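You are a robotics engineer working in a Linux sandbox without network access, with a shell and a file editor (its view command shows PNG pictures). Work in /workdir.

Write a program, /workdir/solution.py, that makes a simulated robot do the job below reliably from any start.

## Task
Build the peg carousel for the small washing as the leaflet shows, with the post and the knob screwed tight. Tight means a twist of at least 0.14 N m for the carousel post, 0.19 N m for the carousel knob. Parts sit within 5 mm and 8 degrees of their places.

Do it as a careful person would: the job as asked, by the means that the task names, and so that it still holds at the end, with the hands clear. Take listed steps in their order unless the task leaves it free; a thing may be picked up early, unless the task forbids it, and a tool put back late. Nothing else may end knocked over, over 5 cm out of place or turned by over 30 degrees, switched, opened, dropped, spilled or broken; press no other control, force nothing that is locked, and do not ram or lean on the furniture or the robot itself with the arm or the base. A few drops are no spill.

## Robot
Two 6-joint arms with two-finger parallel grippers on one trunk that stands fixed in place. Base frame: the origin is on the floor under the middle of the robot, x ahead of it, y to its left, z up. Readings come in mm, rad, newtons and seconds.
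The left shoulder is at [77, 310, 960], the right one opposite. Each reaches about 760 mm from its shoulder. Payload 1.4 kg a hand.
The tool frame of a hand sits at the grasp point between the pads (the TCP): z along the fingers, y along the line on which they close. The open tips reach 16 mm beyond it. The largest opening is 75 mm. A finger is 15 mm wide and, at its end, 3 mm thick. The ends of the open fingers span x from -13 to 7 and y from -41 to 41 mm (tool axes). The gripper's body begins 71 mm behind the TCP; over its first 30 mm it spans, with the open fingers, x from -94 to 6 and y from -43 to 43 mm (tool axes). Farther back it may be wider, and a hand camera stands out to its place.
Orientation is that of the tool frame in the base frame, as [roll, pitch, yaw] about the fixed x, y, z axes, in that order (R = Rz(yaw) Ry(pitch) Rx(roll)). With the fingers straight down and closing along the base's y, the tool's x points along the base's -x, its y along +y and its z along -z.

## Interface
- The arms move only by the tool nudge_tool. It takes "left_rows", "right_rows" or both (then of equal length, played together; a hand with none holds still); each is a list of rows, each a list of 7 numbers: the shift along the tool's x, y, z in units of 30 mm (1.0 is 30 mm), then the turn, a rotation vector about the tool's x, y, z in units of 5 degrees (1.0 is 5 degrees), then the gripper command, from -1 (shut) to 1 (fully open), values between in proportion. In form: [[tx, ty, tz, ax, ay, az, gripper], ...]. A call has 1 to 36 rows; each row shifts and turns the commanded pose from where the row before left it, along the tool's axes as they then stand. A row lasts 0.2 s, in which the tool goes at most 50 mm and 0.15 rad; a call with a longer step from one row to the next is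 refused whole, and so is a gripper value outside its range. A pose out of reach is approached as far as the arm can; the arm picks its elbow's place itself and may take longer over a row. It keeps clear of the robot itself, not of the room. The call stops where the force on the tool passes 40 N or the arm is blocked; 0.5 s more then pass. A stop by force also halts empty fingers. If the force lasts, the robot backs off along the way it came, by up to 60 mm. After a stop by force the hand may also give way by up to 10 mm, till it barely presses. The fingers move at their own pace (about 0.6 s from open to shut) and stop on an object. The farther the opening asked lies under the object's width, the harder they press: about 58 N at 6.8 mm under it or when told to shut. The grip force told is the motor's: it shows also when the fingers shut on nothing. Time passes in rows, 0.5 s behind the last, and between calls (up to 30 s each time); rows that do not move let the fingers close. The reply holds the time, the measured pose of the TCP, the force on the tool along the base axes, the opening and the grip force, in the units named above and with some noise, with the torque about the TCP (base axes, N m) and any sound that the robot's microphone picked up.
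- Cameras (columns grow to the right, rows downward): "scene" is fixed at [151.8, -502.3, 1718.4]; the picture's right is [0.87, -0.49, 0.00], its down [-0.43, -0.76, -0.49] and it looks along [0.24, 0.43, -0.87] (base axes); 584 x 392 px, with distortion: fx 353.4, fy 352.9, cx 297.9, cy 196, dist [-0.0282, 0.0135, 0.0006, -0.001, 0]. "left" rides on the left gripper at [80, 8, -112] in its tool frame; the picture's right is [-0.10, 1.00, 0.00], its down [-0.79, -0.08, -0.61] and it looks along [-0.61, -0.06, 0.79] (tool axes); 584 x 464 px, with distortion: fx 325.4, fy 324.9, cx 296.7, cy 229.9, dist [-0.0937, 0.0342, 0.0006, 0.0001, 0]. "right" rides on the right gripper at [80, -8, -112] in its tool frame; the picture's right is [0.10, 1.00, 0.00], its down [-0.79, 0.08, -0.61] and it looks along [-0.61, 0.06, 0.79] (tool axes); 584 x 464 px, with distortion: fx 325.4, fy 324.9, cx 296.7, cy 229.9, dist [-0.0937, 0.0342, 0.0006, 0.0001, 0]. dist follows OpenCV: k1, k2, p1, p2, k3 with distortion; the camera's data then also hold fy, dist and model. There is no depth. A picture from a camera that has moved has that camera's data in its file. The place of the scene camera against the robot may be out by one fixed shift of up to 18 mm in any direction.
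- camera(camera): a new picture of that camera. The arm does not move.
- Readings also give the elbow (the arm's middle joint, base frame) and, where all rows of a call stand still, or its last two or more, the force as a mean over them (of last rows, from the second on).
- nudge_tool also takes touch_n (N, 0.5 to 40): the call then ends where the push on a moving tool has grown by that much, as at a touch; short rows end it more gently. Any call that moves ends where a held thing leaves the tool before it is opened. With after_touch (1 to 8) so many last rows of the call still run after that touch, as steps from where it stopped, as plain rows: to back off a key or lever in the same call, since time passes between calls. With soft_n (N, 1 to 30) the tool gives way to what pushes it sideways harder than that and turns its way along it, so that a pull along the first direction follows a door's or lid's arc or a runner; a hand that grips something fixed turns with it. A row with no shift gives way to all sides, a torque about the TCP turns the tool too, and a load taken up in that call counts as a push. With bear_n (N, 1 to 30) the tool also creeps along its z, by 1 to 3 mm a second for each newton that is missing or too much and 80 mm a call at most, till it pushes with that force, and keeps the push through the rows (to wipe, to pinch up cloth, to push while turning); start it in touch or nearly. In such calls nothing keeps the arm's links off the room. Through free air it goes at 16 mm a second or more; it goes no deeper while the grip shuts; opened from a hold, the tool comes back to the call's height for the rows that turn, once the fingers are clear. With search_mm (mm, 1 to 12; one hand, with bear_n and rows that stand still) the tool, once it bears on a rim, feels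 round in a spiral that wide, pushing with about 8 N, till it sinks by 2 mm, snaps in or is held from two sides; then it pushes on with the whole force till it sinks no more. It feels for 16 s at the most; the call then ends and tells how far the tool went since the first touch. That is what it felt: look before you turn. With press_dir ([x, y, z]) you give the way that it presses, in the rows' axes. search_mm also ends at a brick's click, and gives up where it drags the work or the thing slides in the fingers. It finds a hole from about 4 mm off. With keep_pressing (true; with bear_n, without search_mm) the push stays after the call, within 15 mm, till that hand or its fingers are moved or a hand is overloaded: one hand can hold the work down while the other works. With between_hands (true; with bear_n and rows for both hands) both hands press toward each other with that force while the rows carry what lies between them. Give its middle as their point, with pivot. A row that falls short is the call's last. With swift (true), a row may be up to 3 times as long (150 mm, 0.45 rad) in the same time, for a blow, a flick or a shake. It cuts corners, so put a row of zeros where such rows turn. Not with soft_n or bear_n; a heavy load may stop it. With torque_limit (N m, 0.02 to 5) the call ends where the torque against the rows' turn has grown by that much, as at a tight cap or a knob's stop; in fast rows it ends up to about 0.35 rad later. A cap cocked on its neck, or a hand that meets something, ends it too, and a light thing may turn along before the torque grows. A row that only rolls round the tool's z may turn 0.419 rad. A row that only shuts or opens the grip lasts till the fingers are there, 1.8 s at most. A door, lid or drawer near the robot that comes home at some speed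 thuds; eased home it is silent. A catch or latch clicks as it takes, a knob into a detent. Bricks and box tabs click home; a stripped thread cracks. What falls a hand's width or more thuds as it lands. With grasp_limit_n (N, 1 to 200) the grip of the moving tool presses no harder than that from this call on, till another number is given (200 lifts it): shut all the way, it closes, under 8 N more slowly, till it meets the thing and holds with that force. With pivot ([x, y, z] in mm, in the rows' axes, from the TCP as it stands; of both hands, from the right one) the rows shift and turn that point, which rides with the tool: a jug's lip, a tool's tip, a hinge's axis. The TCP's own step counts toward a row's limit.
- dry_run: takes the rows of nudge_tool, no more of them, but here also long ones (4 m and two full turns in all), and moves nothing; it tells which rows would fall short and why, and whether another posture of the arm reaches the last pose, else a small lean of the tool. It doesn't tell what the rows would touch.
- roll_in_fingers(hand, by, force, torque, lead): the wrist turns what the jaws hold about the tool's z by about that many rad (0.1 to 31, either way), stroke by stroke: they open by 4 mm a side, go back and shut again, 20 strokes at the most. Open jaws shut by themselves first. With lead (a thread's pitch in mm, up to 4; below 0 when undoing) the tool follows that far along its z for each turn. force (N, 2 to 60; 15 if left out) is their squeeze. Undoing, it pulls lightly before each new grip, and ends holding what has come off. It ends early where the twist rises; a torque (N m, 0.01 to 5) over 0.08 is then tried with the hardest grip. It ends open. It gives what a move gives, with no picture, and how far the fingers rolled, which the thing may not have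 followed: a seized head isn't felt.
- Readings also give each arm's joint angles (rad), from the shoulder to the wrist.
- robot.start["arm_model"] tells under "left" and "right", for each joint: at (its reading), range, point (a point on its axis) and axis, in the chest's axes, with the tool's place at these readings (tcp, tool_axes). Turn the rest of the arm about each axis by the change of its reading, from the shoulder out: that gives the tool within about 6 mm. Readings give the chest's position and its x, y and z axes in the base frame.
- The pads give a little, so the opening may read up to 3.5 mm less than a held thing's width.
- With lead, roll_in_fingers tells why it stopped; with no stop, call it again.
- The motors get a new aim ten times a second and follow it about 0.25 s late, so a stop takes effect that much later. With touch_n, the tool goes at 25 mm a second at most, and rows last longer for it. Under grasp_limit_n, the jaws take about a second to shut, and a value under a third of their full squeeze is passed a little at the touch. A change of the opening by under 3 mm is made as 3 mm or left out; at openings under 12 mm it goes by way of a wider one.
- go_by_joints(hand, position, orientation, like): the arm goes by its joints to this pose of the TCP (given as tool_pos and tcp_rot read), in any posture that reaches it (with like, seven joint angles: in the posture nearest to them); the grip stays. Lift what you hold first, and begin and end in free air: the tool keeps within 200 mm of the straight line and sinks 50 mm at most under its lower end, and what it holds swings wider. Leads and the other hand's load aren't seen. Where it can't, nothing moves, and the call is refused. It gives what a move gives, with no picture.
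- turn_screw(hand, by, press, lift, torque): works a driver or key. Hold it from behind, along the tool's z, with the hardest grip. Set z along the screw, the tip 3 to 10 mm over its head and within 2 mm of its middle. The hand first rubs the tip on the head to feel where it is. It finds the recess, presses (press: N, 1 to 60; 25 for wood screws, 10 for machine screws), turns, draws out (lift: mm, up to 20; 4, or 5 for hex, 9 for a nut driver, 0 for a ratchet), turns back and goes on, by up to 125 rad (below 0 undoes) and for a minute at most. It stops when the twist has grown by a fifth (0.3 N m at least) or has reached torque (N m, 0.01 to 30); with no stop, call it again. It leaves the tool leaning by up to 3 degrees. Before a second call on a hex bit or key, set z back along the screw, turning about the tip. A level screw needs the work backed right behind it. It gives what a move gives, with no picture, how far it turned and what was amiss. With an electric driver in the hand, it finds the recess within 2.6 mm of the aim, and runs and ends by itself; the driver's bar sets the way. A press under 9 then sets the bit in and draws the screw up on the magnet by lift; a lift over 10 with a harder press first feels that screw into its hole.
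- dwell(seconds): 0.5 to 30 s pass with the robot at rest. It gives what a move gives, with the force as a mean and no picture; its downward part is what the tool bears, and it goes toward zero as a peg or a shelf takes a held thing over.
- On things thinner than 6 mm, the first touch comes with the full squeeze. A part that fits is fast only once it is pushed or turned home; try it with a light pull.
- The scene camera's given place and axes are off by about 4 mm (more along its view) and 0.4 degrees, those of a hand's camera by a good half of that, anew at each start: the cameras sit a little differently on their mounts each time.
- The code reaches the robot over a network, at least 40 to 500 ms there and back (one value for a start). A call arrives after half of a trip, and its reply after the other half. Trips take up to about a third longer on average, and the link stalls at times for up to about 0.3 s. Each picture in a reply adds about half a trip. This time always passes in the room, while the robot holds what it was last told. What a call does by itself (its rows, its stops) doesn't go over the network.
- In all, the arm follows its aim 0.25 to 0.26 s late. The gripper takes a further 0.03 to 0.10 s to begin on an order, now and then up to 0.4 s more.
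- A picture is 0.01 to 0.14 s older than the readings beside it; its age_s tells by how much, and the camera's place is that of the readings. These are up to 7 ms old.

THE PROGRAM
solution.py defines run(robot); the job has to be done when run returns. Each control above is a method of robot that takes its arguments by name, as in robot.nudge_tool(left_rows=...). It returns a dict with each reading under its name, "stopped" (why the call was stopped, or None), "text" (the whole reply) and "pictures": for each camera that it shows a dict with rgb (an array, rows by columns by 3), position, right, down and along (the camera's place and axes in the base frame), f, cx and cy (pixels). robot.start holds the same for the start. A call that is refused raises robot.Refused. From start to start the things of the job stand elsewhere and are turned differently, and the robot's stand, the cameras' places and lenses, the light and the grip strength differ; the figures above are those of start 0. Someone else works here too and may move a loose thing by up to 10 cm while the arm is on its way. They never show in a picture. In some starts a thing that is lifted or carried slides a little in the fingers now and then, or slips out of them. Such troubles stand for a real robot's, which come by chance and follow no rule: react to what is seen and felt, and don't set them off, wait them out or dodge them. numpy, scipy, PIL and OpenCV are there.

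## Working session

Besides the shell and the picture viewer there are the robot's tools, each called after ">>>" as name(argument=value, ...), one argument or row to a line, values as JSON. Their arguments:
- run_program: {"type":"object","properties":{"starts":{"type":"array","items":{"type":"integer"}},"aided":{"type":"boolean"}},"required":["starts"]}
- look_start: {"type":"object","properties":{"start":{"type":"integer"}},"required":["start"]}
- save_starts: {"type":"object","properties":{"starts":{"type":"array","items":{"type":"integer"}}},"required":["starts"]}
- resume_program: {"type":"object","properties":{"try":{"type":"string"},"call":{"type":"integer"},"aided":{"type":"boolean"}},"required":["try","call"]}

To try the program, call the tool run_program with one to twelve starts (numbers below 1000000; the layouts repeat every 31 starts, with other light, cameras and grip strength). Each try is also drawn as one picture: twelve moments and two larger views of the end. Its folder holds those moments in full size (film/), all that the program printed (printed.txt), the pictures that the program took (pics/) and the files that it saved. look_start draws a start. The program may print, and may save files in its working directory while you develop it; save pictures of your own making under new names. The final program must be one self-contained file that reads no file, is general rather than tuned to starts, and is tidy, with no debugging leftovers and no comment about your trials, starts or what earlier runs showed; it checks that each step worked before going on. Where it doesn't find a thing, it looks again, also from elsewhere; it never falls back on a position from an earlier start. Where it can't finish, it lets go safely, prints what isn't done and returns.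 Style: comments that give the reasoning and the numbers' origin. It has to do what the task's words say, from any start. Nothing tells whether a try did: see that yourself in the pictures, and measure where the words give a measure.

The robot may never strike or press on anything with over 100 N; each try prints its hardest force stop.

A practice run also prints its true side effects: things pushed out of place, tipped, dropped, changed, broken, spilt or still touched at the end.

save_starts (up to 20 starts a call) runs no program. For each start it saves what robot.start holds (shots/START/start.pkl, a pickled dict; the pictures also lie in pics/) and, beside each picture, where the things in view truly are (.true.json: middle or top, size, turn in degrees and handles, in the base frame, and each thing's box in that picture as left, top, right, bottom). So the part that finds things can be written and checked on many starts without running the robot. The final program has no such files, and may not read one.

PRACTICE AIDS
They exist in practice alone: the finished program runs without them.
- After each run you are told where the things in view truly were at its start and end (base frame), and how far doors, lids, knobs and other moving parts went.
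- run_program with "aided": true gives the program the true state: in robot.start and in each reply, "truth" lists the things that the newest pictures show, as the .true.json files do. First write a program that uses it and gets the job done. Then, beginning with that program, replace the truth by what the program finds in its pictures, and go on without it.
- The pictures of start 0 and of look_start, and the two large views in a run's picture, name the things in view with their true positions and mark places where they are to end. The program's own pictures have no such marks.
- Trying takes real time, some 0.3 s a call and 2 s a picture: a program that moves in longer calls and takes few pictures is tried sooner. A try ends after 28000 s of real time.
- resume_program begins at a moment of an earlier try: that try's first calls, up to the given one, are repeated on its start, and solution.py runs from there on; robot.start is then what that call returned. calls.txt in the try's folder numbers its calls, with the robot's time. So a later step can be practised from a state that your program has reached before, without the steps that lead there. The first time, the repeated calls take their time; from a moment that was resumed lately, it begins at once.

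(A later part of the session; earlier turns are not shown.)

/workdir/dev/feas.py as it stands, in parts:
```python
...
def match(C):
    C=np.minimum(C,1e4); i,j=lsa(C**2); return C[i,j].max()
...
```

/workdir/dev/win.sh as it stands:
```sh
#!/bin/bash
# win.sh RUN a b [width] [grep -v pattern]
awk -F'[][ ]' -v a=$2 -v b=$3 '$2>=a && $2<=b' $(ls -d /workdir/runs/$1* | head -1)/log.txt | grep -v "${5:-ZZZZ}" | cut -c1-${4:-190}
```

>>> run_program(
  starts=[0,13,3,8,28,7,12,29],
  aided=true,
)

```text
start 0: the program ran to its end; ended at 1693 s after 1308 calls; force stops 0; side effects: carousel peg3 is still touched; picture: runs/035_start0/film.png
truly, at the start (base frame, mm): carousel foot middle [521.0, 179.0, 771.0], turned -175.0 degrees; drip dish middle [576.0, -136.0, 772.0], turned -92.0 degrees; carousel hub middle [375.0, -236.0, 785.0], turned -92.0 degrees; carousel arm middle [357.0, 423.0, 778.0], turned -83.0 degrees; hanging peg middle [356.0, -72.0, 793.0], turned -92.0 degrees; carousel arm middle [401.0, 428.0, 778.0], turned -83.0 degrees; hanging peg middle [354.0, -134.0, 793.0], turned -92.0 degrees; carousel arm middle [445.0, 434.0, 778.0], turned -83.0 degrees; hanging peg middle [418.0, -75.0, 793.0], turned -92.0 degrees; carousel arm middle [488.0, 440.0, 778.0], turned -83.0 degrees; hanging peg middle [416.0, -137.0, 793.0], turned -92.0 degrees; carousel arm middle [532.0, 445.0, 778.0], turned -83.0 degrees; hanging peg middle [480.0, -77.0, 793.0], turned -92.0 degrees; carousel arm middle [576.0, 451.0, 778.0], turned -83.0 degrees; hanging peg middle [467.0, -166.0, 793.0], turned 86.0 degrees; clamp disc middle [489.0, -241.0, 768.0], turned -92.0 degrees
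truly, at the end (base frame, mm): carousel foot middle [387.0, 160.0, 771.0], turned -116.0 degrees; drip dish middle [387.0, 161.0, 786.0], turned -34.0 degrees; carousel hub middle [387.0, 160.0, 953.0], turned 138.0 degrees; carousel arm middle [470.0, 188.0, 949.0], turned 18.0 degrees; hanging peg middle [415.0, 297.0, 947.0], turned -102.0 degrees; carousel arm middle [451.0, 101.0, 949.0], turned -43.0 degrees; hanging peg middle [354.0, -134.0, 793.0], turned -92.0 degrees; carousel arm middle [405.0, 245.0, 949.0], turned 78.0 degrees; hanging peg middle [265.0, -481.0, 985.0], turned -151.0 degrees; carousel arm middle [370.0, 75.0, 949.0], turned -102.0 degrees; hanging peg middle [416.0, -137.0, 793.0], turned -92.0 degrees; carousel arm middle [304.0, 137.0, 949.0], turned -166.0 degrees; hanging peg middle [480.0, -77.0, 793.0], turned -92.0 degrees; carousel arm middle [323.0, 218.0, 949.0], turned 138.0 degrees; hanging peg middle [467.0, -166.0, 793.0], turned 86.0 degrees; clamp disc middle [387.0, 161.0, 974.0], turned -55.0 degrees
The post is tight at 0.27 N m.
fitting the arm: the arm isn't where it was
fitting the arm: the arm isn't where it was
fitting the arm: the arm isn't where it was
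The knob is tight at 0.30 N m.
fitting the peg: the peg doesn't go in
fitting the peg: the peg doesn't go in
fitting the peg: the peg doesn't go in
EXC prog.Trouble: cap
Not done: fitting the peg and all after it.
3920s real, 1693s robot, fitted 12

start 13: the program ran to its end; ended at 1570 s after 1084 calls; force stops 0; side effects: none; picture: runs/035_start13/film.png
truly, at the start (base frame, mm): carousel foot middle [542.0, 202.0, 771.0], turned -20.0 degrees; drip dish middle [569.0, -47.0, 772.0], turned -92.0 degrees; carousel hub middle [369.0, -149.0, 785.0], turned -92.0 degrees; carousel arm middle [360.0, 498.0, 778.0], turned -89.0 degrees; hanging peg middle [349.0, 15.0, 793.0], turned -92.0 degrees; carousel arm middle [404.0, 499.0, 778.0], turned -89.0 degrees; hanging peg middle [347.0, -47.0, 793.0], turned -92.0 degrees; carousel arm middle [448.0, 500.0, 778.0], turned -89.0 degrees; hanging peg middle [411.0, 13.0, 793.0], turned -92.0 degrees; carousel arm middle [492.0, 500.0, 778.0], turned -89.0 degrees; hanging peg middle [409.0, -49.0, 793.0], turned -92.0 degrees; carousel arm middle [536.0, 501.0, 778.0], turned -89.0 degrees; hanging peg middle [473.0, 11.0, 793.0], turned -92.0 degrees; carousel arm middle [580.0, 502.0, 778.0], turned -89.0 degrees; hanging peg middle [471.0, -51.0, 793.0], turned -92.0 degrees; clamp disc middle [484.0, -152.0, 768.0], turned -92.0 degrees
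truly, at the end (base frame, mm): carousel foot middle [379.0, 251.0, 771.0], turned -30.0 degrees; drip dish middle [380.0, 251.0, 786.0], turned -112.0 degrees; carousel hub middle [380.0, 251.0, 953.0], turned -152.0 degrees; carousel arm middle [456.0, 292.0, 950.0], turned 29.0 degrees; hanging peg middle [263.0, 327.0, 948.0], turned -33.0 degrees; carousel arm middle [384.0, 337.0, 950.0], turned 87.0 degrees; hanging peg middle [499.0, 178.0, 948.0], turned -31.0 degrees; carousel arm middle [454.0, 206.0, 950.0], turned -31.0 degrees; hanging peg middle [373.0, 111.0, 948.0], turned -93.0 degrees; carousel arm middle [376.0, 164.0, 950.0], turned -93.0 degrees; hanging peg middle [256.0, 186.0, 948.0], turned -152.0 degrees; carousel arm middle [303.0, 211.0, 950.0], turned -153.0 degrees; hanging peg middle [387.0, 390.0, 947.0], turned -93.0 degrees; carousel arm middle [307.0, 298.0, 950.0], turned 146.0 degrees; hanging peg middle [503.0, 317.0, 947.0], turned 28.0 degrees; clamp disc middle [380.0, 251.0, 975.0], turned -91.0 degrees
The post is tight at 0.30 N m.
fitting the hub: the hand met something
The knob is tight at 0.26 N m.
The carousel is built.
3056s real, 1570s robot, fitted 17

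start 3: the program ran to its end; ended at 733 s after 541 calls; force stops 0; side effects: none; picture: runs/035_start3/film.png
truly, at the start (base frame, mm): carousel foot middle [567.0, 119.0, 771.0], turned 142.0 degrees; drip dish middle [589.0, -165.0, 772.0], turned -97.0 degrees; carousel hub middle [381.0, -249.0, 785.0], turned -97.0 degrees; carousel arm middle [354.0, 397.0, 778.0], turned -92.0 degrees; hanging peg middle [375.0, -84.0, 793.0], turned -97.0 degrees; carousel arm middle [398.0, 395.0, 778.0], turned -92.0 degrees; hanging peg middle [368.0, -146.0, 793.0], turned -97.0 degrees; carousel arm middle [442.0, 394.0, 778.0], turned -92.0 degrees; hanging peg middle [437.0, -92.0, 793.0], turned -97.0 degrees; carousel arm middle [478.0, 422.0, 768.0], turned -81.0 degrees; hanging peg middle [429.0, -153.0, 793.0], turned -97.0 degrees; carousel arm middle [530.0, 390.0, 778.0], turned -92.0 degrees; hanging peg middle [498.0, -99.0, 793.0], turned -97.0 degrees; carousel arm middle [574.0, 389.0, 778.0], turned -92.0 degrees; hanging peg middle [491.0, -161.0, 793.0], turned -97.0 degrees; clamp disc middle [495.0, -263.0, 768.0], turned -97.0 degrees
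truly, at the end (base frame, mm): carousel foot middle [394.0, 151.0, 771.0], turned 165.0 degrees; drip dish middle [394.0, 151.0, 786.0], turned -22.0 degrees; carousel hub middle [394.0, 151.0, 953.0], turned -61.0 degrees; carousel arm middle [307.0, 153.0, 946.0], turned 179.0 degrees; hanging peg middle [375.0, -84.0, 793.0], turned -97.0 degrees; carousel arm middle [398.0, 395.0, 778.0], turned -92.0 degrees; hanging peg middle [368.0, -146.0, 793.0], turned -97.0 degrees; carousel arm middle [441.0, 394.0, 778.0], turned -92.0 degrees; hanging peg middle [437.0, -92.0, 793.0], turned -97.0 degrees; carousel arm middle [478.0, 422.0, 768.0], turned -81.0 degrees; hanging peg middle [429.0, -153.0, 793.0], turned -97.0 degrees; carousel arm middle [530.0, 390.0, 778.0], turned -92.0 degrees; hanging peg middle [498.0, -99.0, 793.0], turned -97.0 degrees; carousel arm middle [574.0, 389.0, 778.0], turned -92.0 degrees; hanging peg middle [491.0, -161.0, 793.0], turned -97.0 degrees; clamp disc middle [495.0, -263.0, 768.0], turned -97.0 degrees
fitting the dish: the dish doesn't go in
The post is tight at 0.31 N m.
fitting the arm: the arm isn't where it was
fitting the arm: the arm isn't where it was
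fitting the arm: the arm isn't where it was
fitting the arm: the arm isn't where it was
fitting the arm: the arm isn't where it was
EXC prog.Trouble: cap
Not done: fitting the arm and all after it.
1214s real, 733s robot, fitted 4

start 8: the program ran to its end; ended at 1915 s after 1332 calls; force stops 0; side effects: carousel peg6 on the floor; picture: runs/035_start8/film.png
truly, at the start (base frame, mm): carousel foot middle [504.0, 302.0, 771.0], turned -50.0 degrees; drip dish middle [570.0, 47.0, 772.0], turned -91.0 degrees; carousel hub middle [370.0, -56.0, 785.0], turned -91.0 degrees; carousel arm middle [360.0, 585.0, 778.0], turned -90.0 degrees; hanging peg middle [350.0, 108.0, 793.0], turned -91.0 degrees; carousel arm middle [404.0, 585.0, 778.0], turned -90.0 degrees; hanging peg middle [348.0, 46.0, 793.0], turned -91.0 degrees; carousel arm middle [448.0, 585.0, 778.0], turned -90.0 degrees; hanging peg middle [412.0, 106.0, 793.0], turned -91.0 degrees; carousel arm middle [492.0, 585.0, 778.0], turned -90.0 degrees; hanging peg middle [410.0, 44.0, 793.0], turned -91.0 degrees; carousel arm middle [536.0, 585.0, 778.0], turned -90.0 degrees; hanging peg middle [474.0, 105.0, 793.0], turned -91.0 degrees; carousel arm middle [580.0, 585.0, 778.0], turned -90.0 degrees; hanging peg middle [477.0, 12.0, 793.0], turned -5.0 degrees; clamp disc middle [485.0, -59.0, 768.0], turned -91.0 degrees
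truly, at the end (base frame, mm): carousel foot middle [428.0, 349.0, 771.0], turned -82.0 degrees; drip dish middle [429.0, 349.0, 786.0], turned -81.0 degrees; carousel hub middle [429.0, 349.0, 953.0], turned 68.0 degrees; carousel arm middle [482.0, 281.0, 949.0], turned -52.0 degrees; hanging peg middle [482.0, 478.0, 947.0], turned -111.0 degrees; carousel arm middle [397.0, 268.0, 949.0], turned -111.0 degrees; hanging peg middle [565.0, 373.0, 947.0], turned 9.0 degrees; carousel arm middle [514.0, 363.0, 949.0], turned 10.0 degrees; hanging peg middle [344.0, 459.0, 947.0], turned -52.0 degrees; carousel arm middle [461.0, 429.0, 949.0], turned 67.0 degrees; hanging peg middle [515.0, 239.0, 947.0], turned -52.0 degrees; carousel arm middle [375.0, 418.0, 949.0], turned 128.0 degrees; hanging peg middle [378.0, 218.0, 947.0], turned -111.0 degrees; hanging peg middle [-107.0, 238.0, 8.0], turned -119.0 degrees; clamp disc middle [429.0, 349.0, 974.0], turned -51.0 degrees; carousel post middle [428.0, 349.0, 884.0], turned -165.0 degrees
fitting the dish: the dish isn't where it was
The post is tight at 0.21 N m.
The knob is tight at 0.33 N m.
The carousel is built.
3720s real, 1915s robot, fitted 17

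start 28: the program ran to its end; ended at 2370 s after 1887 calls; force stops 0; side effects: none; picture: runs/035_start28/film.png
truly, at the start (base frame, mm): carousel foot middle [437.0, 231.0, 771.0], turned -27.0 degrees; drip dish middle [480.0, -47.0, 772.0], turned -93.0 degrees; carousel hub middle [278.0, -144.0, 785.0], turned -93.0 degrees; carousel arm middle [257.0, 501.0, 778.0], turned -82.0 degrees; hanging peg middle [262.0, 20.0, 793.0], turned -93.0 degrees; carousel arm middle [300.0, 508.0, 778.0], turned -82.0 degrees; hanging peg middle [258.0, -42.0, 793.0], turned -93.0 degrees; carousel arm middle [318.0, 610.0, 768.0], turned 17.0 degrees; hanging peg middle [324.0, 17.0, 793.0], turned -93.0 degrees; carousel arm middle [387.0, 520.0, 778.0], turned -82.0 degrees; hanging peg middle [320.0, -45.0, 793.0], turned -93.0 degrees; carousel arm middle [431.0, 526.0, 778.0], turned -82.0 degrees; hanging peg middle [386.0, 13.0, 793.0], turned -93.0 degrees; carousel arm middle [474.0, 532.0, 778.0], turned -82.0 degrees; hanging peg middle [382.0, -49.0, 793.0], turned -93.0 degrees; clamp disc middle [392.0, -150.0, 768.0], turned -93.0 degrees
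truly, at the end (base frame, mm): carousel foot middle [437.0, 270.0, 771.0], turned -37.0 degrees; drip dish middle [437.0, 270.0, 786.0], turned -86.0 degrees; carousel hub middle [437.0, 270.0, 953.0], turned 160.0 degrees; carousel arm middle [519.0, 243.0, 950.0], turned -17.0 degrees; hanging peg middle [305.0, 317.0, 947.0], turned -20.0 degrees; carousel arm middle [504.0, 325.0, 950.0], turned 39.0 degrees; hanging peg middle [258.0, -42.0, 793.0], turned -93.0 degrees; carousel arm middle [372.0, 212.0, 950.0], turned -137.0 degrees; hanging peg middle [324.0, 17.0, 793.0], turned -93.0 degrees; hanging peg middle [320.0, -45.0, 793.0], turned -93.0 degrees; carousel arm middle [355.0, 299.0, 949.0], turned 160.0 degrees; hanging peg middle [459.0, 131.0, 947.0], turned -80.0 degrees; carousel arm middle [451.0, 184.0, 949.0], turned -80.0 degrees; hanging peg middle [569.0, 227.0, 948.0], turned -17.0 degrees; clamp disc middle [437.0, 270.0, 975.0], turned -38.0 degrees; carousel post middle [437.0, 270.0, 884.0], turned -69.0 degrees
The post is tight at 0.21 N m.
The knob is tight at 0.26 N m.
fitting the peg: the peg doesn't go in
fitting the peg: the peg doesn't go in
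fitting the peg: the peg doesn't go in
fitting the peg: the arm fell short of a pose
fitting the peg: the peg or its place can't be made out
EXC prog.Trouble: cap
Not done: fitting the peg and all after it.
5341s real, 2370s robot, fitted 14

start 7: the program ran to its end; ended at 756 s after 469 calls; force stops 0; side effects: none; picture: runs/035_start7/film.png
truly, at the start (base frame, mm): carousel foot middle [556.0, 206.0, 771.0], turned 10.0 degrees; drip dish middle [579.0, -73.0, 772.0], turned -87.0 degrees; carousel hub middle [389.0, -193.0, 785.0], turned -87.0 degrees; carousel arm middle [352.0, 490.0, 778.0], turned -90.0 degrees; hanging peg middle [355.0, -32.0, 793.0], turned -87.0 degrees; carousel arm middle [396.0, 490.0, 778.0], turned -90.0 degrees; hanging peg middle [358.0, -94.0, 793.0], turned -87.0 degrees; carousel arm middle [440.0, 490.0, 778.0], turned -90.0 degrees; hanging peg middle [416.0, -28.0, 793.0], turned -87.0 degrees; carousel arm middle [484.0, 489.0, 778.0], turned -90.0 degrees; hanging peg middle [420.0, -90.0, 793.0], turned -87.0 degrees; carousel arm middle [528.0, 489.0, 778.0], turned -90.0 degrees; hanging peg middle [478.0, -24.0, 793.0], turned -87.0 degrees; carousel arm middle [572.0, 489.0, 778.0], turned -90.0 degrees; hanging peg middle [482.0, -86.0, 793.0], turned -87.0 degrees; clamp disc middle [504.0, -186.0, 768.0], turned -87.0 degrees
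truly, at the end (base frame, mm): carousel foot middle [384.0, 218.0, 771.0], turned 34.0 degrees; drip dish middle [383.0, 217.0, 786.0], turned -113.0 degrees; carousel hub middle [389.0, -193.0, 785.0], turned -87.0 degrees; carousel arm middle [352.0, 490.0, 778.0], turned -90.0 degrees; hanging peg middle [355.0, -32.0, 793.0], turned -87.0 degrees; carousel arm middle [396.0, 490.0, 778.0], turned -90.0 degrees; hanging peg middle [358.0, -94.0, 793.0], turned -87.0 degrees; carousel arm middle [440.0, 490.0, 778.0], turned -90.0 degrees; hanging peg middle [416.0, -28.0, 793.0], turned -87.0 degrees; carousel arm middle [484.0, 489.0, 778.0], turned -90.0 degrees; hanging peg middle [420.0, -90.0, 793.0], turned -87.0 degrees; carousel arm middle [528.0, 489.0, 778.0], turned -90.0 degrees; hanging peg middle [478.0, -24.0, 793.0], turned -87.0 degrees; carousel arm middle [572.0, 489.0, 778.0], turned -90.0 degrees; hanging peg middle [482.0, -86.0, 793.0], turned -87.0 degrees; clamp disc middle [504.0, -186.0, 768.0], turned -87.0 degrees
fitting the post: the post doesn't go in
fitting the post: the post has come off
fitting the post: no post is to be found where a hand can take it
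fitting the post: no post is to be found where a hand can take it
fitting the post: no post is to be found where a hand can take it
fitting the post: no post is to be found where a hand can take it
EXC prog.Trouble: cap
Not done: fitting the post and all after it.
1237s real, 756s robot, fitted 1

start 12: the program ran to its end; ended at 1888 s after 1081 calls; force stops 0; side effects: none; picture: runs/035_start12/film.png
truly, at the start (base frame, mm): carousel foot middle [469.0, 252.0, 771.0], turned 96.0 degrees; drip dish middle [566.0, -13.0, 772.0], turned -90.0 degrees; carousel hub middle [368.0, -120.0, 785.0], turned -90.0 degrees; carousel arm middle [362.0, 540.0, 778.0], turned -92.0 degrees; hanging peg middle [344.0, 44.0, 793.0], turned -90.0 degrees; carousel arm middle [405.0, 539.0, 778.0], turned -92.0 degrees; hanging peg middle [344.0, -18.0, 793.0], turned -90.0 degrees; carousel arm middle [449.0, 537.0, 778.0], turned -92.0 degrees; hanging peg middle [406.0, 43.0, 793.0], turned -90.0 degrees; carousel arm middle [493.0, 535.0, 778.0], turned -92.0 degrees; hanging peg middle [406.0, -19.0, 793.0], turned -90.0 degrees; carousel arm middle [537.0, 533.0, 778.0], turned -92.0 degrees; hanging peg middle [468.0, 43.0, 793.0], turned -90.0 degrees; carousel arm middle [581.0, 531.0, 778.0], turned -92.0 degrees; hanging peg middle [457.0, -48.0, 793.0], turned 93.0 degrees; clamp disc middle [483.0, -121.0, 768.0], turned -90.0 degrees
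truly, at the end (base frame, mm): carousel foot middle [408.0, 253.0, 771.0], turned 62.0 degrees; drip dish middle [408.0, 252.0, 786.0], turned -125.0 degrees; carousel hub middle [408.0, 253.0, 953.0], turned 124.0 degrees; carousel arm middle [494.0, 259.0, 949.0], turned 4.0 degrees; hanging peg middle [470.0, 378.0, 947.0], turned -115.0 degrees; carousel arm middle [456.0, 181.0, 949.0], turned -56.0 degrees; hanging peg middle [486.0, 138.0, 947.0], turned -57.0 degrees; carousel arm middle [447.0, 330.0, 949.0], turned 63.0 degrees; hanging peg middle [330.0, 369.0, 947.0], turned -56.0 degrees; carousel arm middle [370.0, 175.0, 949.0], turned -116.0 degrees; hanging peg middle [270.0, 243.0, 947.0], turned 5.0 degrees; carousel arm middle [321.0, 247.0, 949.0], turned -176.0 degrees; hanging peg middle [347.0, 128.0, 947.0], turned -116.0 degrees; carousel arm middle [360.0, 325.0, 949.0], turned 124.0 degrees; hanging peg middle [547.0, 263.0, 947.0], turned -178.0 degrees; clamp disc middle [408.0, 253.0, 974.0], turned -107.0 degrees
The post is tight at 0.30 N m.
The knob is tight at 0.26 N m.
The carousel is built.
3585s real, 1888s robot, fitted 17

start 29: the program ran to its end; ended at 2572 s after 1984 calls; force stops 0; side effects: carousel peg2 is still touched; carousel arm4 is still touched; carousel arm5 is still touched; picture: runs/035_start29/film.png
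truly, at the start (base frame, mm): carousel foot middle [502.0, 153.0, 771.0], turned -69.0 degrees; drip dish middle [581.0, -123.0, 772.0], turned -95.0 degrees; carousel hub middle [375.0, -212.0, 785.0], turned -95.0 degrees; carousel arm middle [348.0, 400.0, 778.0], turned -88.0 degrees; hanging peg middle [366.0, -47.0, 793.0], turned -95.0 degrees; carousel arm middle [392.0, 402.0, 778.0], turned -88.0 degrees; hanging peg middle [360.0, -109.0, 793.0], turned -95.0 degrees; carousel arm middle [436.0, 404.0, 778.0], turned -88.0 degrees; hanging peg middle [427.0, -53.0, 793.0], turned -95.0 degrees; carousel arm middle [480.0, 406.0, 778.0], turned -88.0 degrees; hanging peg middle [422.0, -115.0, 793.0], turned -95.0 degrees; carousel arm middle [511.0, 393.0, 768.0], turned 175.0 degrees; hanging peg middle [489.0, -59.0, 793.0], turned -95.0 degrees; carousel arm middle [567.0, 409.0, 778.0], turned -88.0 degrees; hanging peg middle [468.0, -96.0, 793.0], turned 20.0 degrees; clamp disc middle [490.0, -223.0, 768.0], turned -95.0 degrees
truly, at the end (base frame, mm): carousel foot middle [260.0, 223.0, 760.0], turned -88.0 degrees; drip dish middle [253.0, 222.0, 774.0], turned -58.0 degrees; carousel hub middle [181.0, 219.0, 925.0], turned -108.0 degrees; carousel arm middle [153.0, 139.0, 907.0], turned -111.0 degrees; hanging peg middle [134.0, 91.0, 896.0], turned 69.0 degrees; hanging peg middle [240.0, 468.0, 994.0], turned -45.0 degrees; hanging peg middle [239.0, 516.0, 814.0], turned -58.0 degrees; carousel arm middle [136.0, 289.0, 902.0], turned 122.0 degrees; hanging peg middle [273.0, 463.0, 819.0], turned -58.0 degrees; carousel arm middle [107.0, 198.0, 887.0], turned -161.0 degrees; hanging peg middle [293.0, 549.0, 810.0], turned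 -58.0 degrees; carousel arm middle [205.0, 302.0, 934.0], turned 76.0 degrees; hanging peg middle [410.0, 610.0, 779.0], turned -106.0 degrees; clamp disc middle [172.0, 219.0, 944.0], turned 79.0 degrees; carousel post middle [211.0, 221.0, 863.0], turned 13.0 degrees; carousel knob middle [164.0, 219.0, 960.0], turned 73.0 degrees
The post is tight at 0.39 N m.
The knob is tight at 0.35 N m.
fitting the peg: the peg doesn't go in
fitting the peg: the peg doesn't go in
fitting the peg: the peg doesn't go in
fitting the peg: the peg doesn't go in
fitting the peg: the peg doesn't go in
EXC prog.Trouble: cap
Not done: fitting the peg and all after it.
5858s real, 2572s robot, fitted 12
```

```bash
cd /workdir/dev; for r in 0 13 3 8 28 7 12 29; do echo "== $r"; grep -h "TROUBLE\|=====" /workdir/runs/035_start$r/log.txt | grep -v "len(" | sed 's/===== //; s/fitting the //; s/ [0-9]*s\]/]/' | tr '\n' ' ' | cut -c1-1000; echo; done
```

```text
== 0
[17] placing the foot [33] dish [77] post [133] tightening the post [206] hub [246] arm [288] arm [331] arm [375] arm [415] arm [454] arm [460] TROUBLE the arm isn't where it was [462] arm [468] TROUBLE the arm isn't where it was [469] arm [475] TROUBLE the arm isn't where it was [477] arm [536] disc [586] knob [627] tightening the knob [739] peg [781] peg [954] TROUBLE the peg doesn't go in [958] peg [1127] TROUBLE the peg doesn't go in [1130] peg [1295] TROUBLE the peg doesn't go in 

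== 13
[15] placing the foot [30] dish [76] post [126] tightening the post [204] hub [216] TROUBLE the hand met something [222] hub [269] arm [309] arm [426] arm [466] arm [519] arm [578] arm [634] disc [675] knob [713] tightening the knob [820] peg [864] peg [906] peg [948] peg [996] peg [1036] peg [1075] the last look 

== 3
[23] placing the foot [39] dish [212] TROUBLE the dish doesn't go in [214] dish [241] post [326] tightening the post [401] hub [441] arm [481] arm [488] TROUBLE the arm isn't where it was [490] arm [500] TROUBLE the arm isn't where it was [502] arm [512] TROUBLE the arm isn't where it was [514] arm [525] TROUBLE the arm isn't where it was [528] arm [537] TROUBLE the arm isn't where it was 

== 8
[25] placing the foot [40] dish [43] TROUBLE the dish isn't where it was [43] dish [86] post [136] tightening the post [212] hub [264] arm [312] arm [351] arm [404] arm [456] arm [508] arm [577] disc [618] knob [661] tightening the knob [779] peg [825] peg [899] peg [1148] peg [1190] peg [1229] peg [1271] the last look 

== 28
[19] placing the foot [34] dish [80] post [130] tightening the post [193] hub [235] arm [275] arm [315] arm [355] arm [430] arm [487] arm [539] disc [580] knob [618] tightening the knob [734] peg [778] peg [828] peg [1038] TROUBLE the peg doesn't go in [1041] peg [1247] TROUBLE the peg doesn't go in [1250] peg [1441] TROUBLE the peg doesn't go in [1444] peg [1601] TROUBLE the arm fell short of a pose [1785] peg [1789] TROUBLE the peg or its place can't be made out [1792] peg 

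== 7
[28] placing the foot [44] dish [82] post [341] TROUBLE the post doesn't go in [344] post [432] TROUBLE the post has come off [434] post [434] TROUBLE no post is to be found where a hand can take it [436] post [436] TROUBLE no post is to be found where a hand can take it [438] post [464] TROUBLE no post is to be found where a hand can take it [466] post [466] TROUBLE no post is to be found where a hand can take it 

== 12
[22] placing the foot [37] dish [75] post [136] tightening the post [210] hub [250] arm [290] arm [333] arm [377] arm [428] arm [481] arm [578] disc [619] knob [703] tightening the knob [816] peg [863] peg [910] peg [950] peg [990] peg [1030] peg [1072] the last look 

== 29
[19] placing the foot [34] dish [86] post [145] tightening the post [218] hub [258] arm [303] arm [342] arm [423] arm [471] arm [524] arm [581] disc [623] knob [664] tightening the knob [781] peg [821] peg [1011] TROUBLE the peg doesn't go in [1014] peg [1185] TROUBLE the peg doesn't go in [1188] peg [1386] TROUBLE the peg doesn't go in [1389] peg [1605] TROUBLE the peg doesn't go in [1647] peg [1814] TROUBLE the peg doesn't go in 
```

```bash
cd /workdir/dev; cat > st.py <<'EOF'
"""first-try statistics of insertions in a batch"""
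import sys,glob,re,collections,numpy as np
S=collections.defaultdict(list)
for d in sorted(glob.glob('/workdir/runs/%s*'%sys.argv[1])):
    kind=None
    for l in open(d+'/log.txt'):
        m=re.match(r'\[(\d+) (\d+)s\] (.*)',l)
        if not m: continue
        t=m[3]
        if t.startswith('====='): kind=t.split()[-1]
        elif t.startswith('carried'): S[kind].append([d.split('start')[1]+':'+m[1],0,0,False])
        elif t.startswith('hover'): S[kind][-1][1]+=1; new=True
        elif t.startswith(('probe','pushed')) and new: S[kind][-1][2]+=1; new=False
        elif t.startswith('after'): S[kind][-1][3]=True
for k,v in S.items():
    print(k,len(v),'first try',sum(x[2]==1 and x[3] for x in v),'hovers/try %.1f'%(sum(x[1] for x in v)/max(1,sum(x[2] for x in v))),'| others:',' '.join('%s=%d%s'%(x[0],x[2],'' if x[3] else 'F') for x in v if not(x[2]==1 and x[3])))
EOF
python3 st.py 035
```

```text
dish 9 first try 8 hovers/try 3.1 | others: 3:54=7F
post 9 first try 6 hovers/try 3.8 | others: 3:256=2 7:99=7F 7:348=2
hub 7 first try 7 hovers/try 2.6 | others: 
arm 37 first try 32 hovers/try 2.2 | others: 12:508=3 13:324=5 13:533=2 28:369=3 8:537=2
disc 6 first try 6 hovers/try 2.3 | others: 
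knob 6 first try 5 hovers/try 2.2 | others: 12:634=3
peg 40 first try 20 hovers/try 3.2 | others: 0:796=7F 0:961=7F 0:1133=7F 0:1306=0F 28:843=7F 28:1045=7F 28:1254=7F 28:1448=6F 28:1610=7F 28:1789=0F 28:1796=3 29:836=7F 29:1018=7F 29:1193=7F 29:1393=7F 29:1615=1F 29:1663=7F 29:1824=5F 8:840=2 8:914=7
```

```bash
cd /workdir/dev; ./win.sh 035_start0 781 900 140 "\] look\|\] arrive"; echo; ./win.sh 035_start29 821 900 140 "\] look\|\] arrive"
```

```text
[781 1185s] after True [-0.22 -0.5   0.07 -0.36 -0.48 -0.01]
[781 1185s] CHECKPOINT 12 781
[781 1185s] ===== fitting the peg
[781 1185s] plan 33.02 right peg grasp 20 spin 0 3
[792 1199s] in hand [-1.52 -0.71 -0.34 -0.16  0.21 -0.09]
[793 1205s] view None
[796 1209s] carried [-1.86  3.   59.17]
[800 1212s] hover [-0.68 -0.22 58.03] aside [0. 0.]
[804 1216s] hover [-0.56  0.12 52.26] aside [0. 0.]
[813 1223s] probe [-0.23  0.75 50.77] [-0.8, 0.0, 3.7]
[818 1228s] hover [-2.73 -0.77 50.08] aside [ 0.09 -0.3 ]
[822 1231s] hover [-0.62 -1.39 52.55] aside [ 0.09 -0.3 ]
[826 1234s] hover [-0.56 -0.95 52.07] aside [ 0.09 -0.3 ]
[830 1238s] hover [-0.09 -0.49 52.27] aside [ 0.09 -0.3 ]
[839 1245s] probe [ 0.99 -0.41 49.91] [-2.2, -4.2, 0.7]
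[840 1247s] view None
[844 1250s] hover [-2.35 -0.64 50.44] aside [ 0.4  -0.13]
[848 1254s] hover [-0.2  -0.74 51.49] aside [ 0.4  -0.13]
[852 1257s] hover [ 0.26 -0.84 52.46] aside [ 0.4  -0.13]
[856 1260s] hover [ 0.19 -0.43 52.47] aside [ 0.4  -0.13]
[865 1268s] probe [-0.72 -0.29 49.67] [-1.7, -4.8, 0.7]
[870 1272s] hover [-3.51 -0.18 50.44] aside [-0.43 -0.02]
[874 1276s] hover [-1.14 -0.78 50.38] aside [-0.43 -0.02]
[878 1280s] hover [-0.39 -0.11 51.8 ] aside [-0.43 -0.02]
[887 1287s] probe [ 1.34  0.45 49.93] [-1.7, -3.8, 0.7]
[888 1289s] view None
[892 1292s] hover [-1.91 -0.08 49.71] aside [-0.44  0.5 ]
[896 1295s] hover [-0.84 -1.24 52.24] aside [-0.44  0.5 ]
[900 1299s] hover [-0.6   0.41 52.6 ] aside [-0.44  0.5 ]

[821 1327s] after True [-0.15 -0.05  0.11  0.36 -0.18 -0.15]
[821 1327s] CHECKPOINT 12 821
[821 1327s] ===== fitting the peg
[821 1327s] plan 33.59 left peg grasp 20 spin 0 2
[832 1348s] in hand [ 0.2   0.2  -1.69  0.16 -0.22  0.3 ]
[834 1360s] view [ 0.36  0.81 -0.47]
[836 1360s] carried [ 0.08 -0.91 61.88]
[841 1364s] hover [-0.62  0.   59.79] aside [0. 0.]
[846 1368s] hover [ 0.23  0.37 53.49] aside [0. 0.]
[855 1377s] probe [-0.2   0.86 48.82] [-0.8, 1.0, 8.6]
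[861 1382s] hover [-1.51 -1.11 50.6 ] aside [ 0.08 -0.34]
[866 1386s] hover [ 0.46 -0.25 52.3 ] aside [ 0.08 -0.34]
[875 1395s] probe [-0.37  0.3  48.67] [-3.0, 2.6, 12.2]
[877 1401s] view [-0.1   0.97 -0.21]
[882 1404s] hover [-0.04 -0.01 50.37] aside [ 0.93 -0.46]
[887 1408s] hover [ 0.42 -0.39 52.25] aside [ 0.93 -0.46]
[896 1417s] probe [ 1.38 -1.27 50.38] [-1.6, 1.1, 10.8]
```

```bash
cd /workdir/dev; ./win.sh 035_start0 794 830 200; cat ov.py | head -30
```

```text
[796 1209s] look 216 right dish 0.82/0.5 hub 0.75(c0.4)/0.4 disc 0.84/0.1 foot 0.86(c0.0)/0.1 arm 0.93/0.6 arm 0.71/1.7 arm 0.87/0.4 peg* 0.70(c0.6)/1.8
[796 1209s] carried [-1.86  3.   59.17]
[799 1212s] arrive right [62. 30. 52. 75.  3.  4.] [-1. -1.  1. -1.  1.  1.] [ 0.09 -0.37  0.41 -0.25  0.03 -0.14] miss [ 1.   0.  -0.9]
[800 1212s] look 217 right dish 0.81/2.0 hub 0.77(c0.5)/0.6 disc 0.81/0.2 foot 0.81(c0.0)/0.0 arm 0.94/0.5 arm 0.73/0.3 arm 0.89/0.1 peg* 0.70(c0.6)/0.2
[800 1212s] hover [-0.68 -0.22 58.03] aside [0. 0.]
[803 1216s] arrive right [62. 29. 55. 73.  3.  5.] [-1. -1.  1. -1.  1.  1.] [ 0.1   0.32 -0.63  0.42 -0.21  0.04] miss [-0.1 -0.5 -0.5]
[804 1216s] look 218 right dish 0.82/0.5 hub 0.73/0.2 disc 0.83/0.2 foot 0.83(c0.0)/0.1 arm 0.94/0.3 arm 0.73/0.2 peg* 0.70(c0.6)/0.0 arm 0.88/0.1
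[804 1216s] hover [-0.56  0.12 52.26] aside [0. 0.]
[813 1223s] look 219 right dish 0.84/1.8 hub 0.77(c0.2)/0.9 disc 0.83/0.2 foot 0.86(c0.0)/0.3 arm 0.93/1.0 arm 0.90/2.2 peg* 0.70(c0.6)/0.1 arm 0.88/0.6
[813 1223s] probe [-0.23  0.75 50.77] [-0.8, 0.0, 3.7]
[817 1228s] arrive right [61. 23. 66. 65.  5.  5.] [-1. -1.  1. -1.  1.  1.] [-0.03  0.1   0.01  0.01 -0.1   0.14] miss [-0.6  0.2  0.7]
[818 1228s] look 220 right dish 0.82/1.9 disc 0.82/1.0 hub 0.79(c0.5)/0.2 foot 0.92(c0.0)/0.2 arm 0.95/0.5 arm 0.90/2.2 peg* 0.71(c0.6)/0.8 arm 0.87/0.3
[818 1228s] hover [-2.73 -0.77 50.08] aside [ 0.09 -0.3 ]
[821 1231s] arrive right [60. 23. 65. 65.  7.  4.] [-1. -1.  1. -1.  1.  1.] [-0.16  0.15 -0.15  0.06  0.35  0.2 ] miss [-0.5 -0.3  0.2]
[822 1231s] look 221 right dish 0.83/0.1 hub 0.79/0.2 disc 0.82/0.1 foot 0.86(c0.0)/0.0 arm 0.94/0.3 arm 0.66/0.6 peg* 0.71(c0.6)/0.0 arm 0.82/0.5
[822 1231s] hover [-0.62 -1.39 52.55] aside [ 0.09 -0.3 ]
[825 1234s] arrive right [60. 24. 64. 66.  7.  4.] [-1. -1.  1. -1.  1.  1.] [-0.06  0.17 -0.34  0.23  0.11 -0.1 ] miss [-0.2 -0.3 -0.4]
[826 1234s] look 222 right dish 0.82/0.3 disc 0.82/0.1 hub 0.79(c0.4)/0.1 foot 0.85(c0.0)/0.0 arm 0.93/0.3 arm 0.75/0.5 peg* 0.71(c0.6)/0.0 arm 0.84/0.3
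[826 1234s] hover [-0.56 -0.95 52.07] aside [ 0.09 -0.3 ]
[829 1238s] arrive right [60. 24. 64. 66.  7.  4.] [-1. -1.  1. -1.  1.  1.] [ 0.03 -0.02 -0.07  0.05 -0.13 -0.02] miss [-0.1  0.  -0.5]
[830 1238s] look 223 right dish 0.82/0.4 disc 0.82/0.0 hub 0.76(c0.5)/0.1 foot 0.89(c0.0)/0.0 arm 0.86/0.4 arm 0.93/0.2 peg* 0.69(c0.6)/0.0 arm 0.87/0.2
[830 1238s] hover [-0.09 -0.49 52.27] aside [ 0.09 -0.3 ]
"""python ov.py RUN out cols scale ids... ; id may be N or N:x,y,w (crop in upright picture); prefix r for raw"""
from dl import *
import glob
run=glob.glob('/workdir/runs/%s*'%sys.argv[1])[0]; L=loads(run+'/looks.pkl'); ims=[]; sc=float(sys.argv[3])
for a in sys.argv[4:]:
    raw=a[0]=='r'; a=a.lstrip('r'); i=int(a.split(':')[0]); i%=len(L); l=L[i]; f,c,d=l['lens']
    P=Picture(dict(rgb=cv2.imread(run+'/look%03d.png'%i)[...,::-1].copy(),f=f[0],fy=f[1],cx=c[0],cy=c[1],dist=d,right=[1,0,0],down=[0,1,0],along=[0,0,1],position=[0,0,0]))
    B=[] if raw else [(hand_outline(l['open'][h]),l['tools'][h]) for h in BASES]+[(SHAPES[k],T) for k,T in l['things']]
    if B: B.append((finger_edges(l['open'][l['side']]),l['tools'][l['side']]))
    if ':' in a:
        x,y,w=map(int,a.split(':')[1].split(',')); k=max(1,round(584*sc/w)); im=overlay(P,B,k); h=w*464//584
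        x=min(max(x-w//2,0),584-w); y=min(max(y-h//2,0),464-h); im=im[k*y:k*(y+h),k*x:k*(x+w)]
    else: im=overlay(P,B,2)
    ims.append(cv2.resize(im,(int(584*sc),int(464*sc)),interpolation=cv2.INTER_AREA))
sheet(ims,'/workdir/v/a.png',int(sys.argv[2]),1,sys.argv[4:])
```

```bash
cd /workdir/dev; python3 ov.py 035_start0 2 1 218 r218 219 r219; ./win.sh 035_start29 834 856 160 "arrive"
```

```text
[834 1360s] view [ 0.36  0.81 -0.47]
[836 1360s] look 222 right fing 0.88/0.0 hub 0.70(c0.0)/5.9 disc 0.82/0.5 arm 0.90/0.7 arm 0.83/0.3 arm 0.79/0.9 peg* 0.52/2.3 knob 0.85/0.1
[836 1360s] look 223 left dish 0.90/0.8 disc 0.86/1.1 hub 0.79(c0.5)/0.1 foot 0.75(c0.0)/0.2 arm 0.91/0.4 arm 0.91/0.2 peg* 0.74/0.4 arm 0.75(c0.0)/1.5
[836 1360s] carried [ 0.08 -0.91 61.88]
[841 1364s] look 224 right fing 0.89/0.0 hub 0.73(c0.1)/0.1 disc 0.84/0.1 arm 0.91/0.2 arm 0.84/0.2 arm 0.81/0.1 knob 0.84/0.1 peg* 0.47/0.4 peg* 0.56(c0.6)/11.
[841 1364s] look 225 left dish 0.90/0.5 disc 0.85/0.4 hub 0.83(c0.1)/0.1 foot 0.79(c0.0)/0.1 arm 0.91/0.3 arm 0.91/0.1 peg* 0.73/0.1 arm 0.77(c0.0)/1.7
[841 1364s] hover [-0.62  0.   59.79] aside [0. 0.]
[846 1368s] look 226 right fing 0.89/0.0 hub 0.75(c0.1)/0.1 disc 0.85/0.1 arm 0.91/0.1 arm 0.84/0.1 arm 0.82/0.0 knob 0.85/0.0 peg* 0.53/0.2
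[846 1368s] look 227 left dish 0.90/0.3 disc 0.84/0.2 hub 0.82(c0.1)/0.0 foot 0.77(c0.0)/0.1 arm 0.89/0.2 arm 0.92/0.0 peg* 0.76/0.1 arm 0.80(c0.0)/1.8
[846 1368s] hover [ 0.23  0.37 53.49] aside [0. 0.]
[855 1377s] look 228 right fing 0.90/0.0 hub 0.76(c0.1)/0.3 disc 0.83/0.3 arm 0.91/0.8 arm 0.77/2.2 arm 0.85/2.1 knob 0.87/0.1 peg* 0.47/0.3 peg* 0.49/1.6
[855 1377s] probe [-0.2   0.86 48.82] [-0.8, 1.0, 8.6]
```

View /workdir/v/a.png

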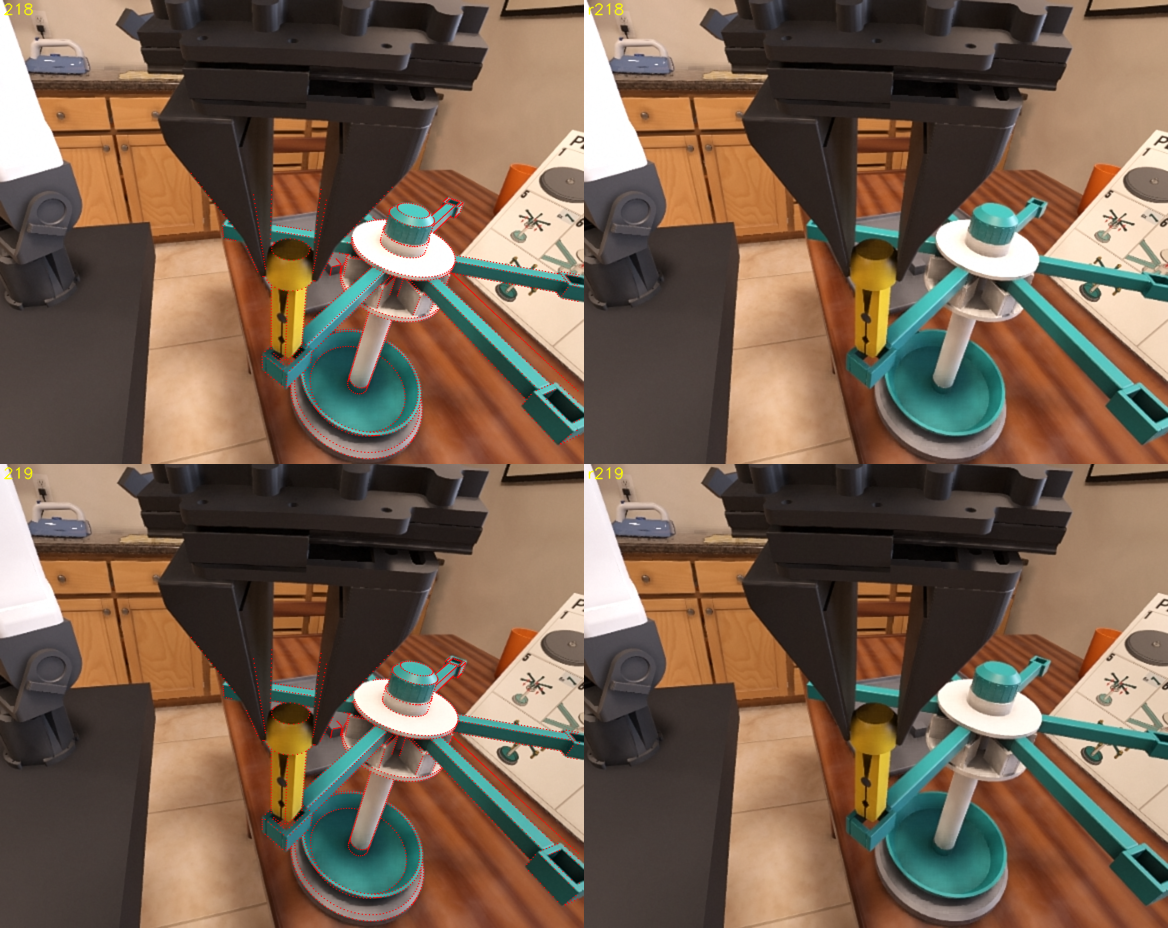

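```bash
cd /workdir/dev; python3 ov.py 035_start0 2 1 218:288,315,190 r218:288,315,190; cp /workdir/v/a.png /workdir/v/b.png; python3 ov.py 035_start29 2 1 226 227;  grep -n '"peg"' src/b_shapes.py src/c_picture.py src/e_finder.py | cut -c1-200; grep -n "def peg" -A26 src/b_shapes.py
```

```text
src/b_shapes.py:202:           "disc": disc.cored((30, 2)), "knob": knob.cored((8, 13)), "peg": peg.cored((7, 52), [(-4, 0, 4), (-4, 0, 44)], [(4, 0, 4), (4, 0, 44)]),
src/e_finder.py:5:KIT = {"dish": 1, "arm": 6, "knob": 1, "peg": 6, "hub": 1, "disc": 1, "foot": 1, "post": 1}  # the surest to find first
src/e_finder.py:13:RESTS["peg"] = [(np.eye(4), range(0, 180, 30))] + [
src/e_finder.py:16:TRAYS = {"arm tray": ("arm", ARM_RESTS), "peg tray": ("peg", PEG_HOLDERS)}
src/e_finder.py:17:YAW_SIGMA = {"arm": 5, "hub": 5, "peg": 20}  # the other parts are round
src/e_finder.py:90:        if kind == "peg" and not lies and not world.one("peg tray"):
src/e_finder.py:158:            if kind == "peg" or sum(abs(wrap(yaw_of(t.T) - yaw_of(T))) < 20 for t in standing) >= 4:
src/e_finder.py:166:            for thing, place in itertools.product(standing if kind == "peg" else (), places):
```

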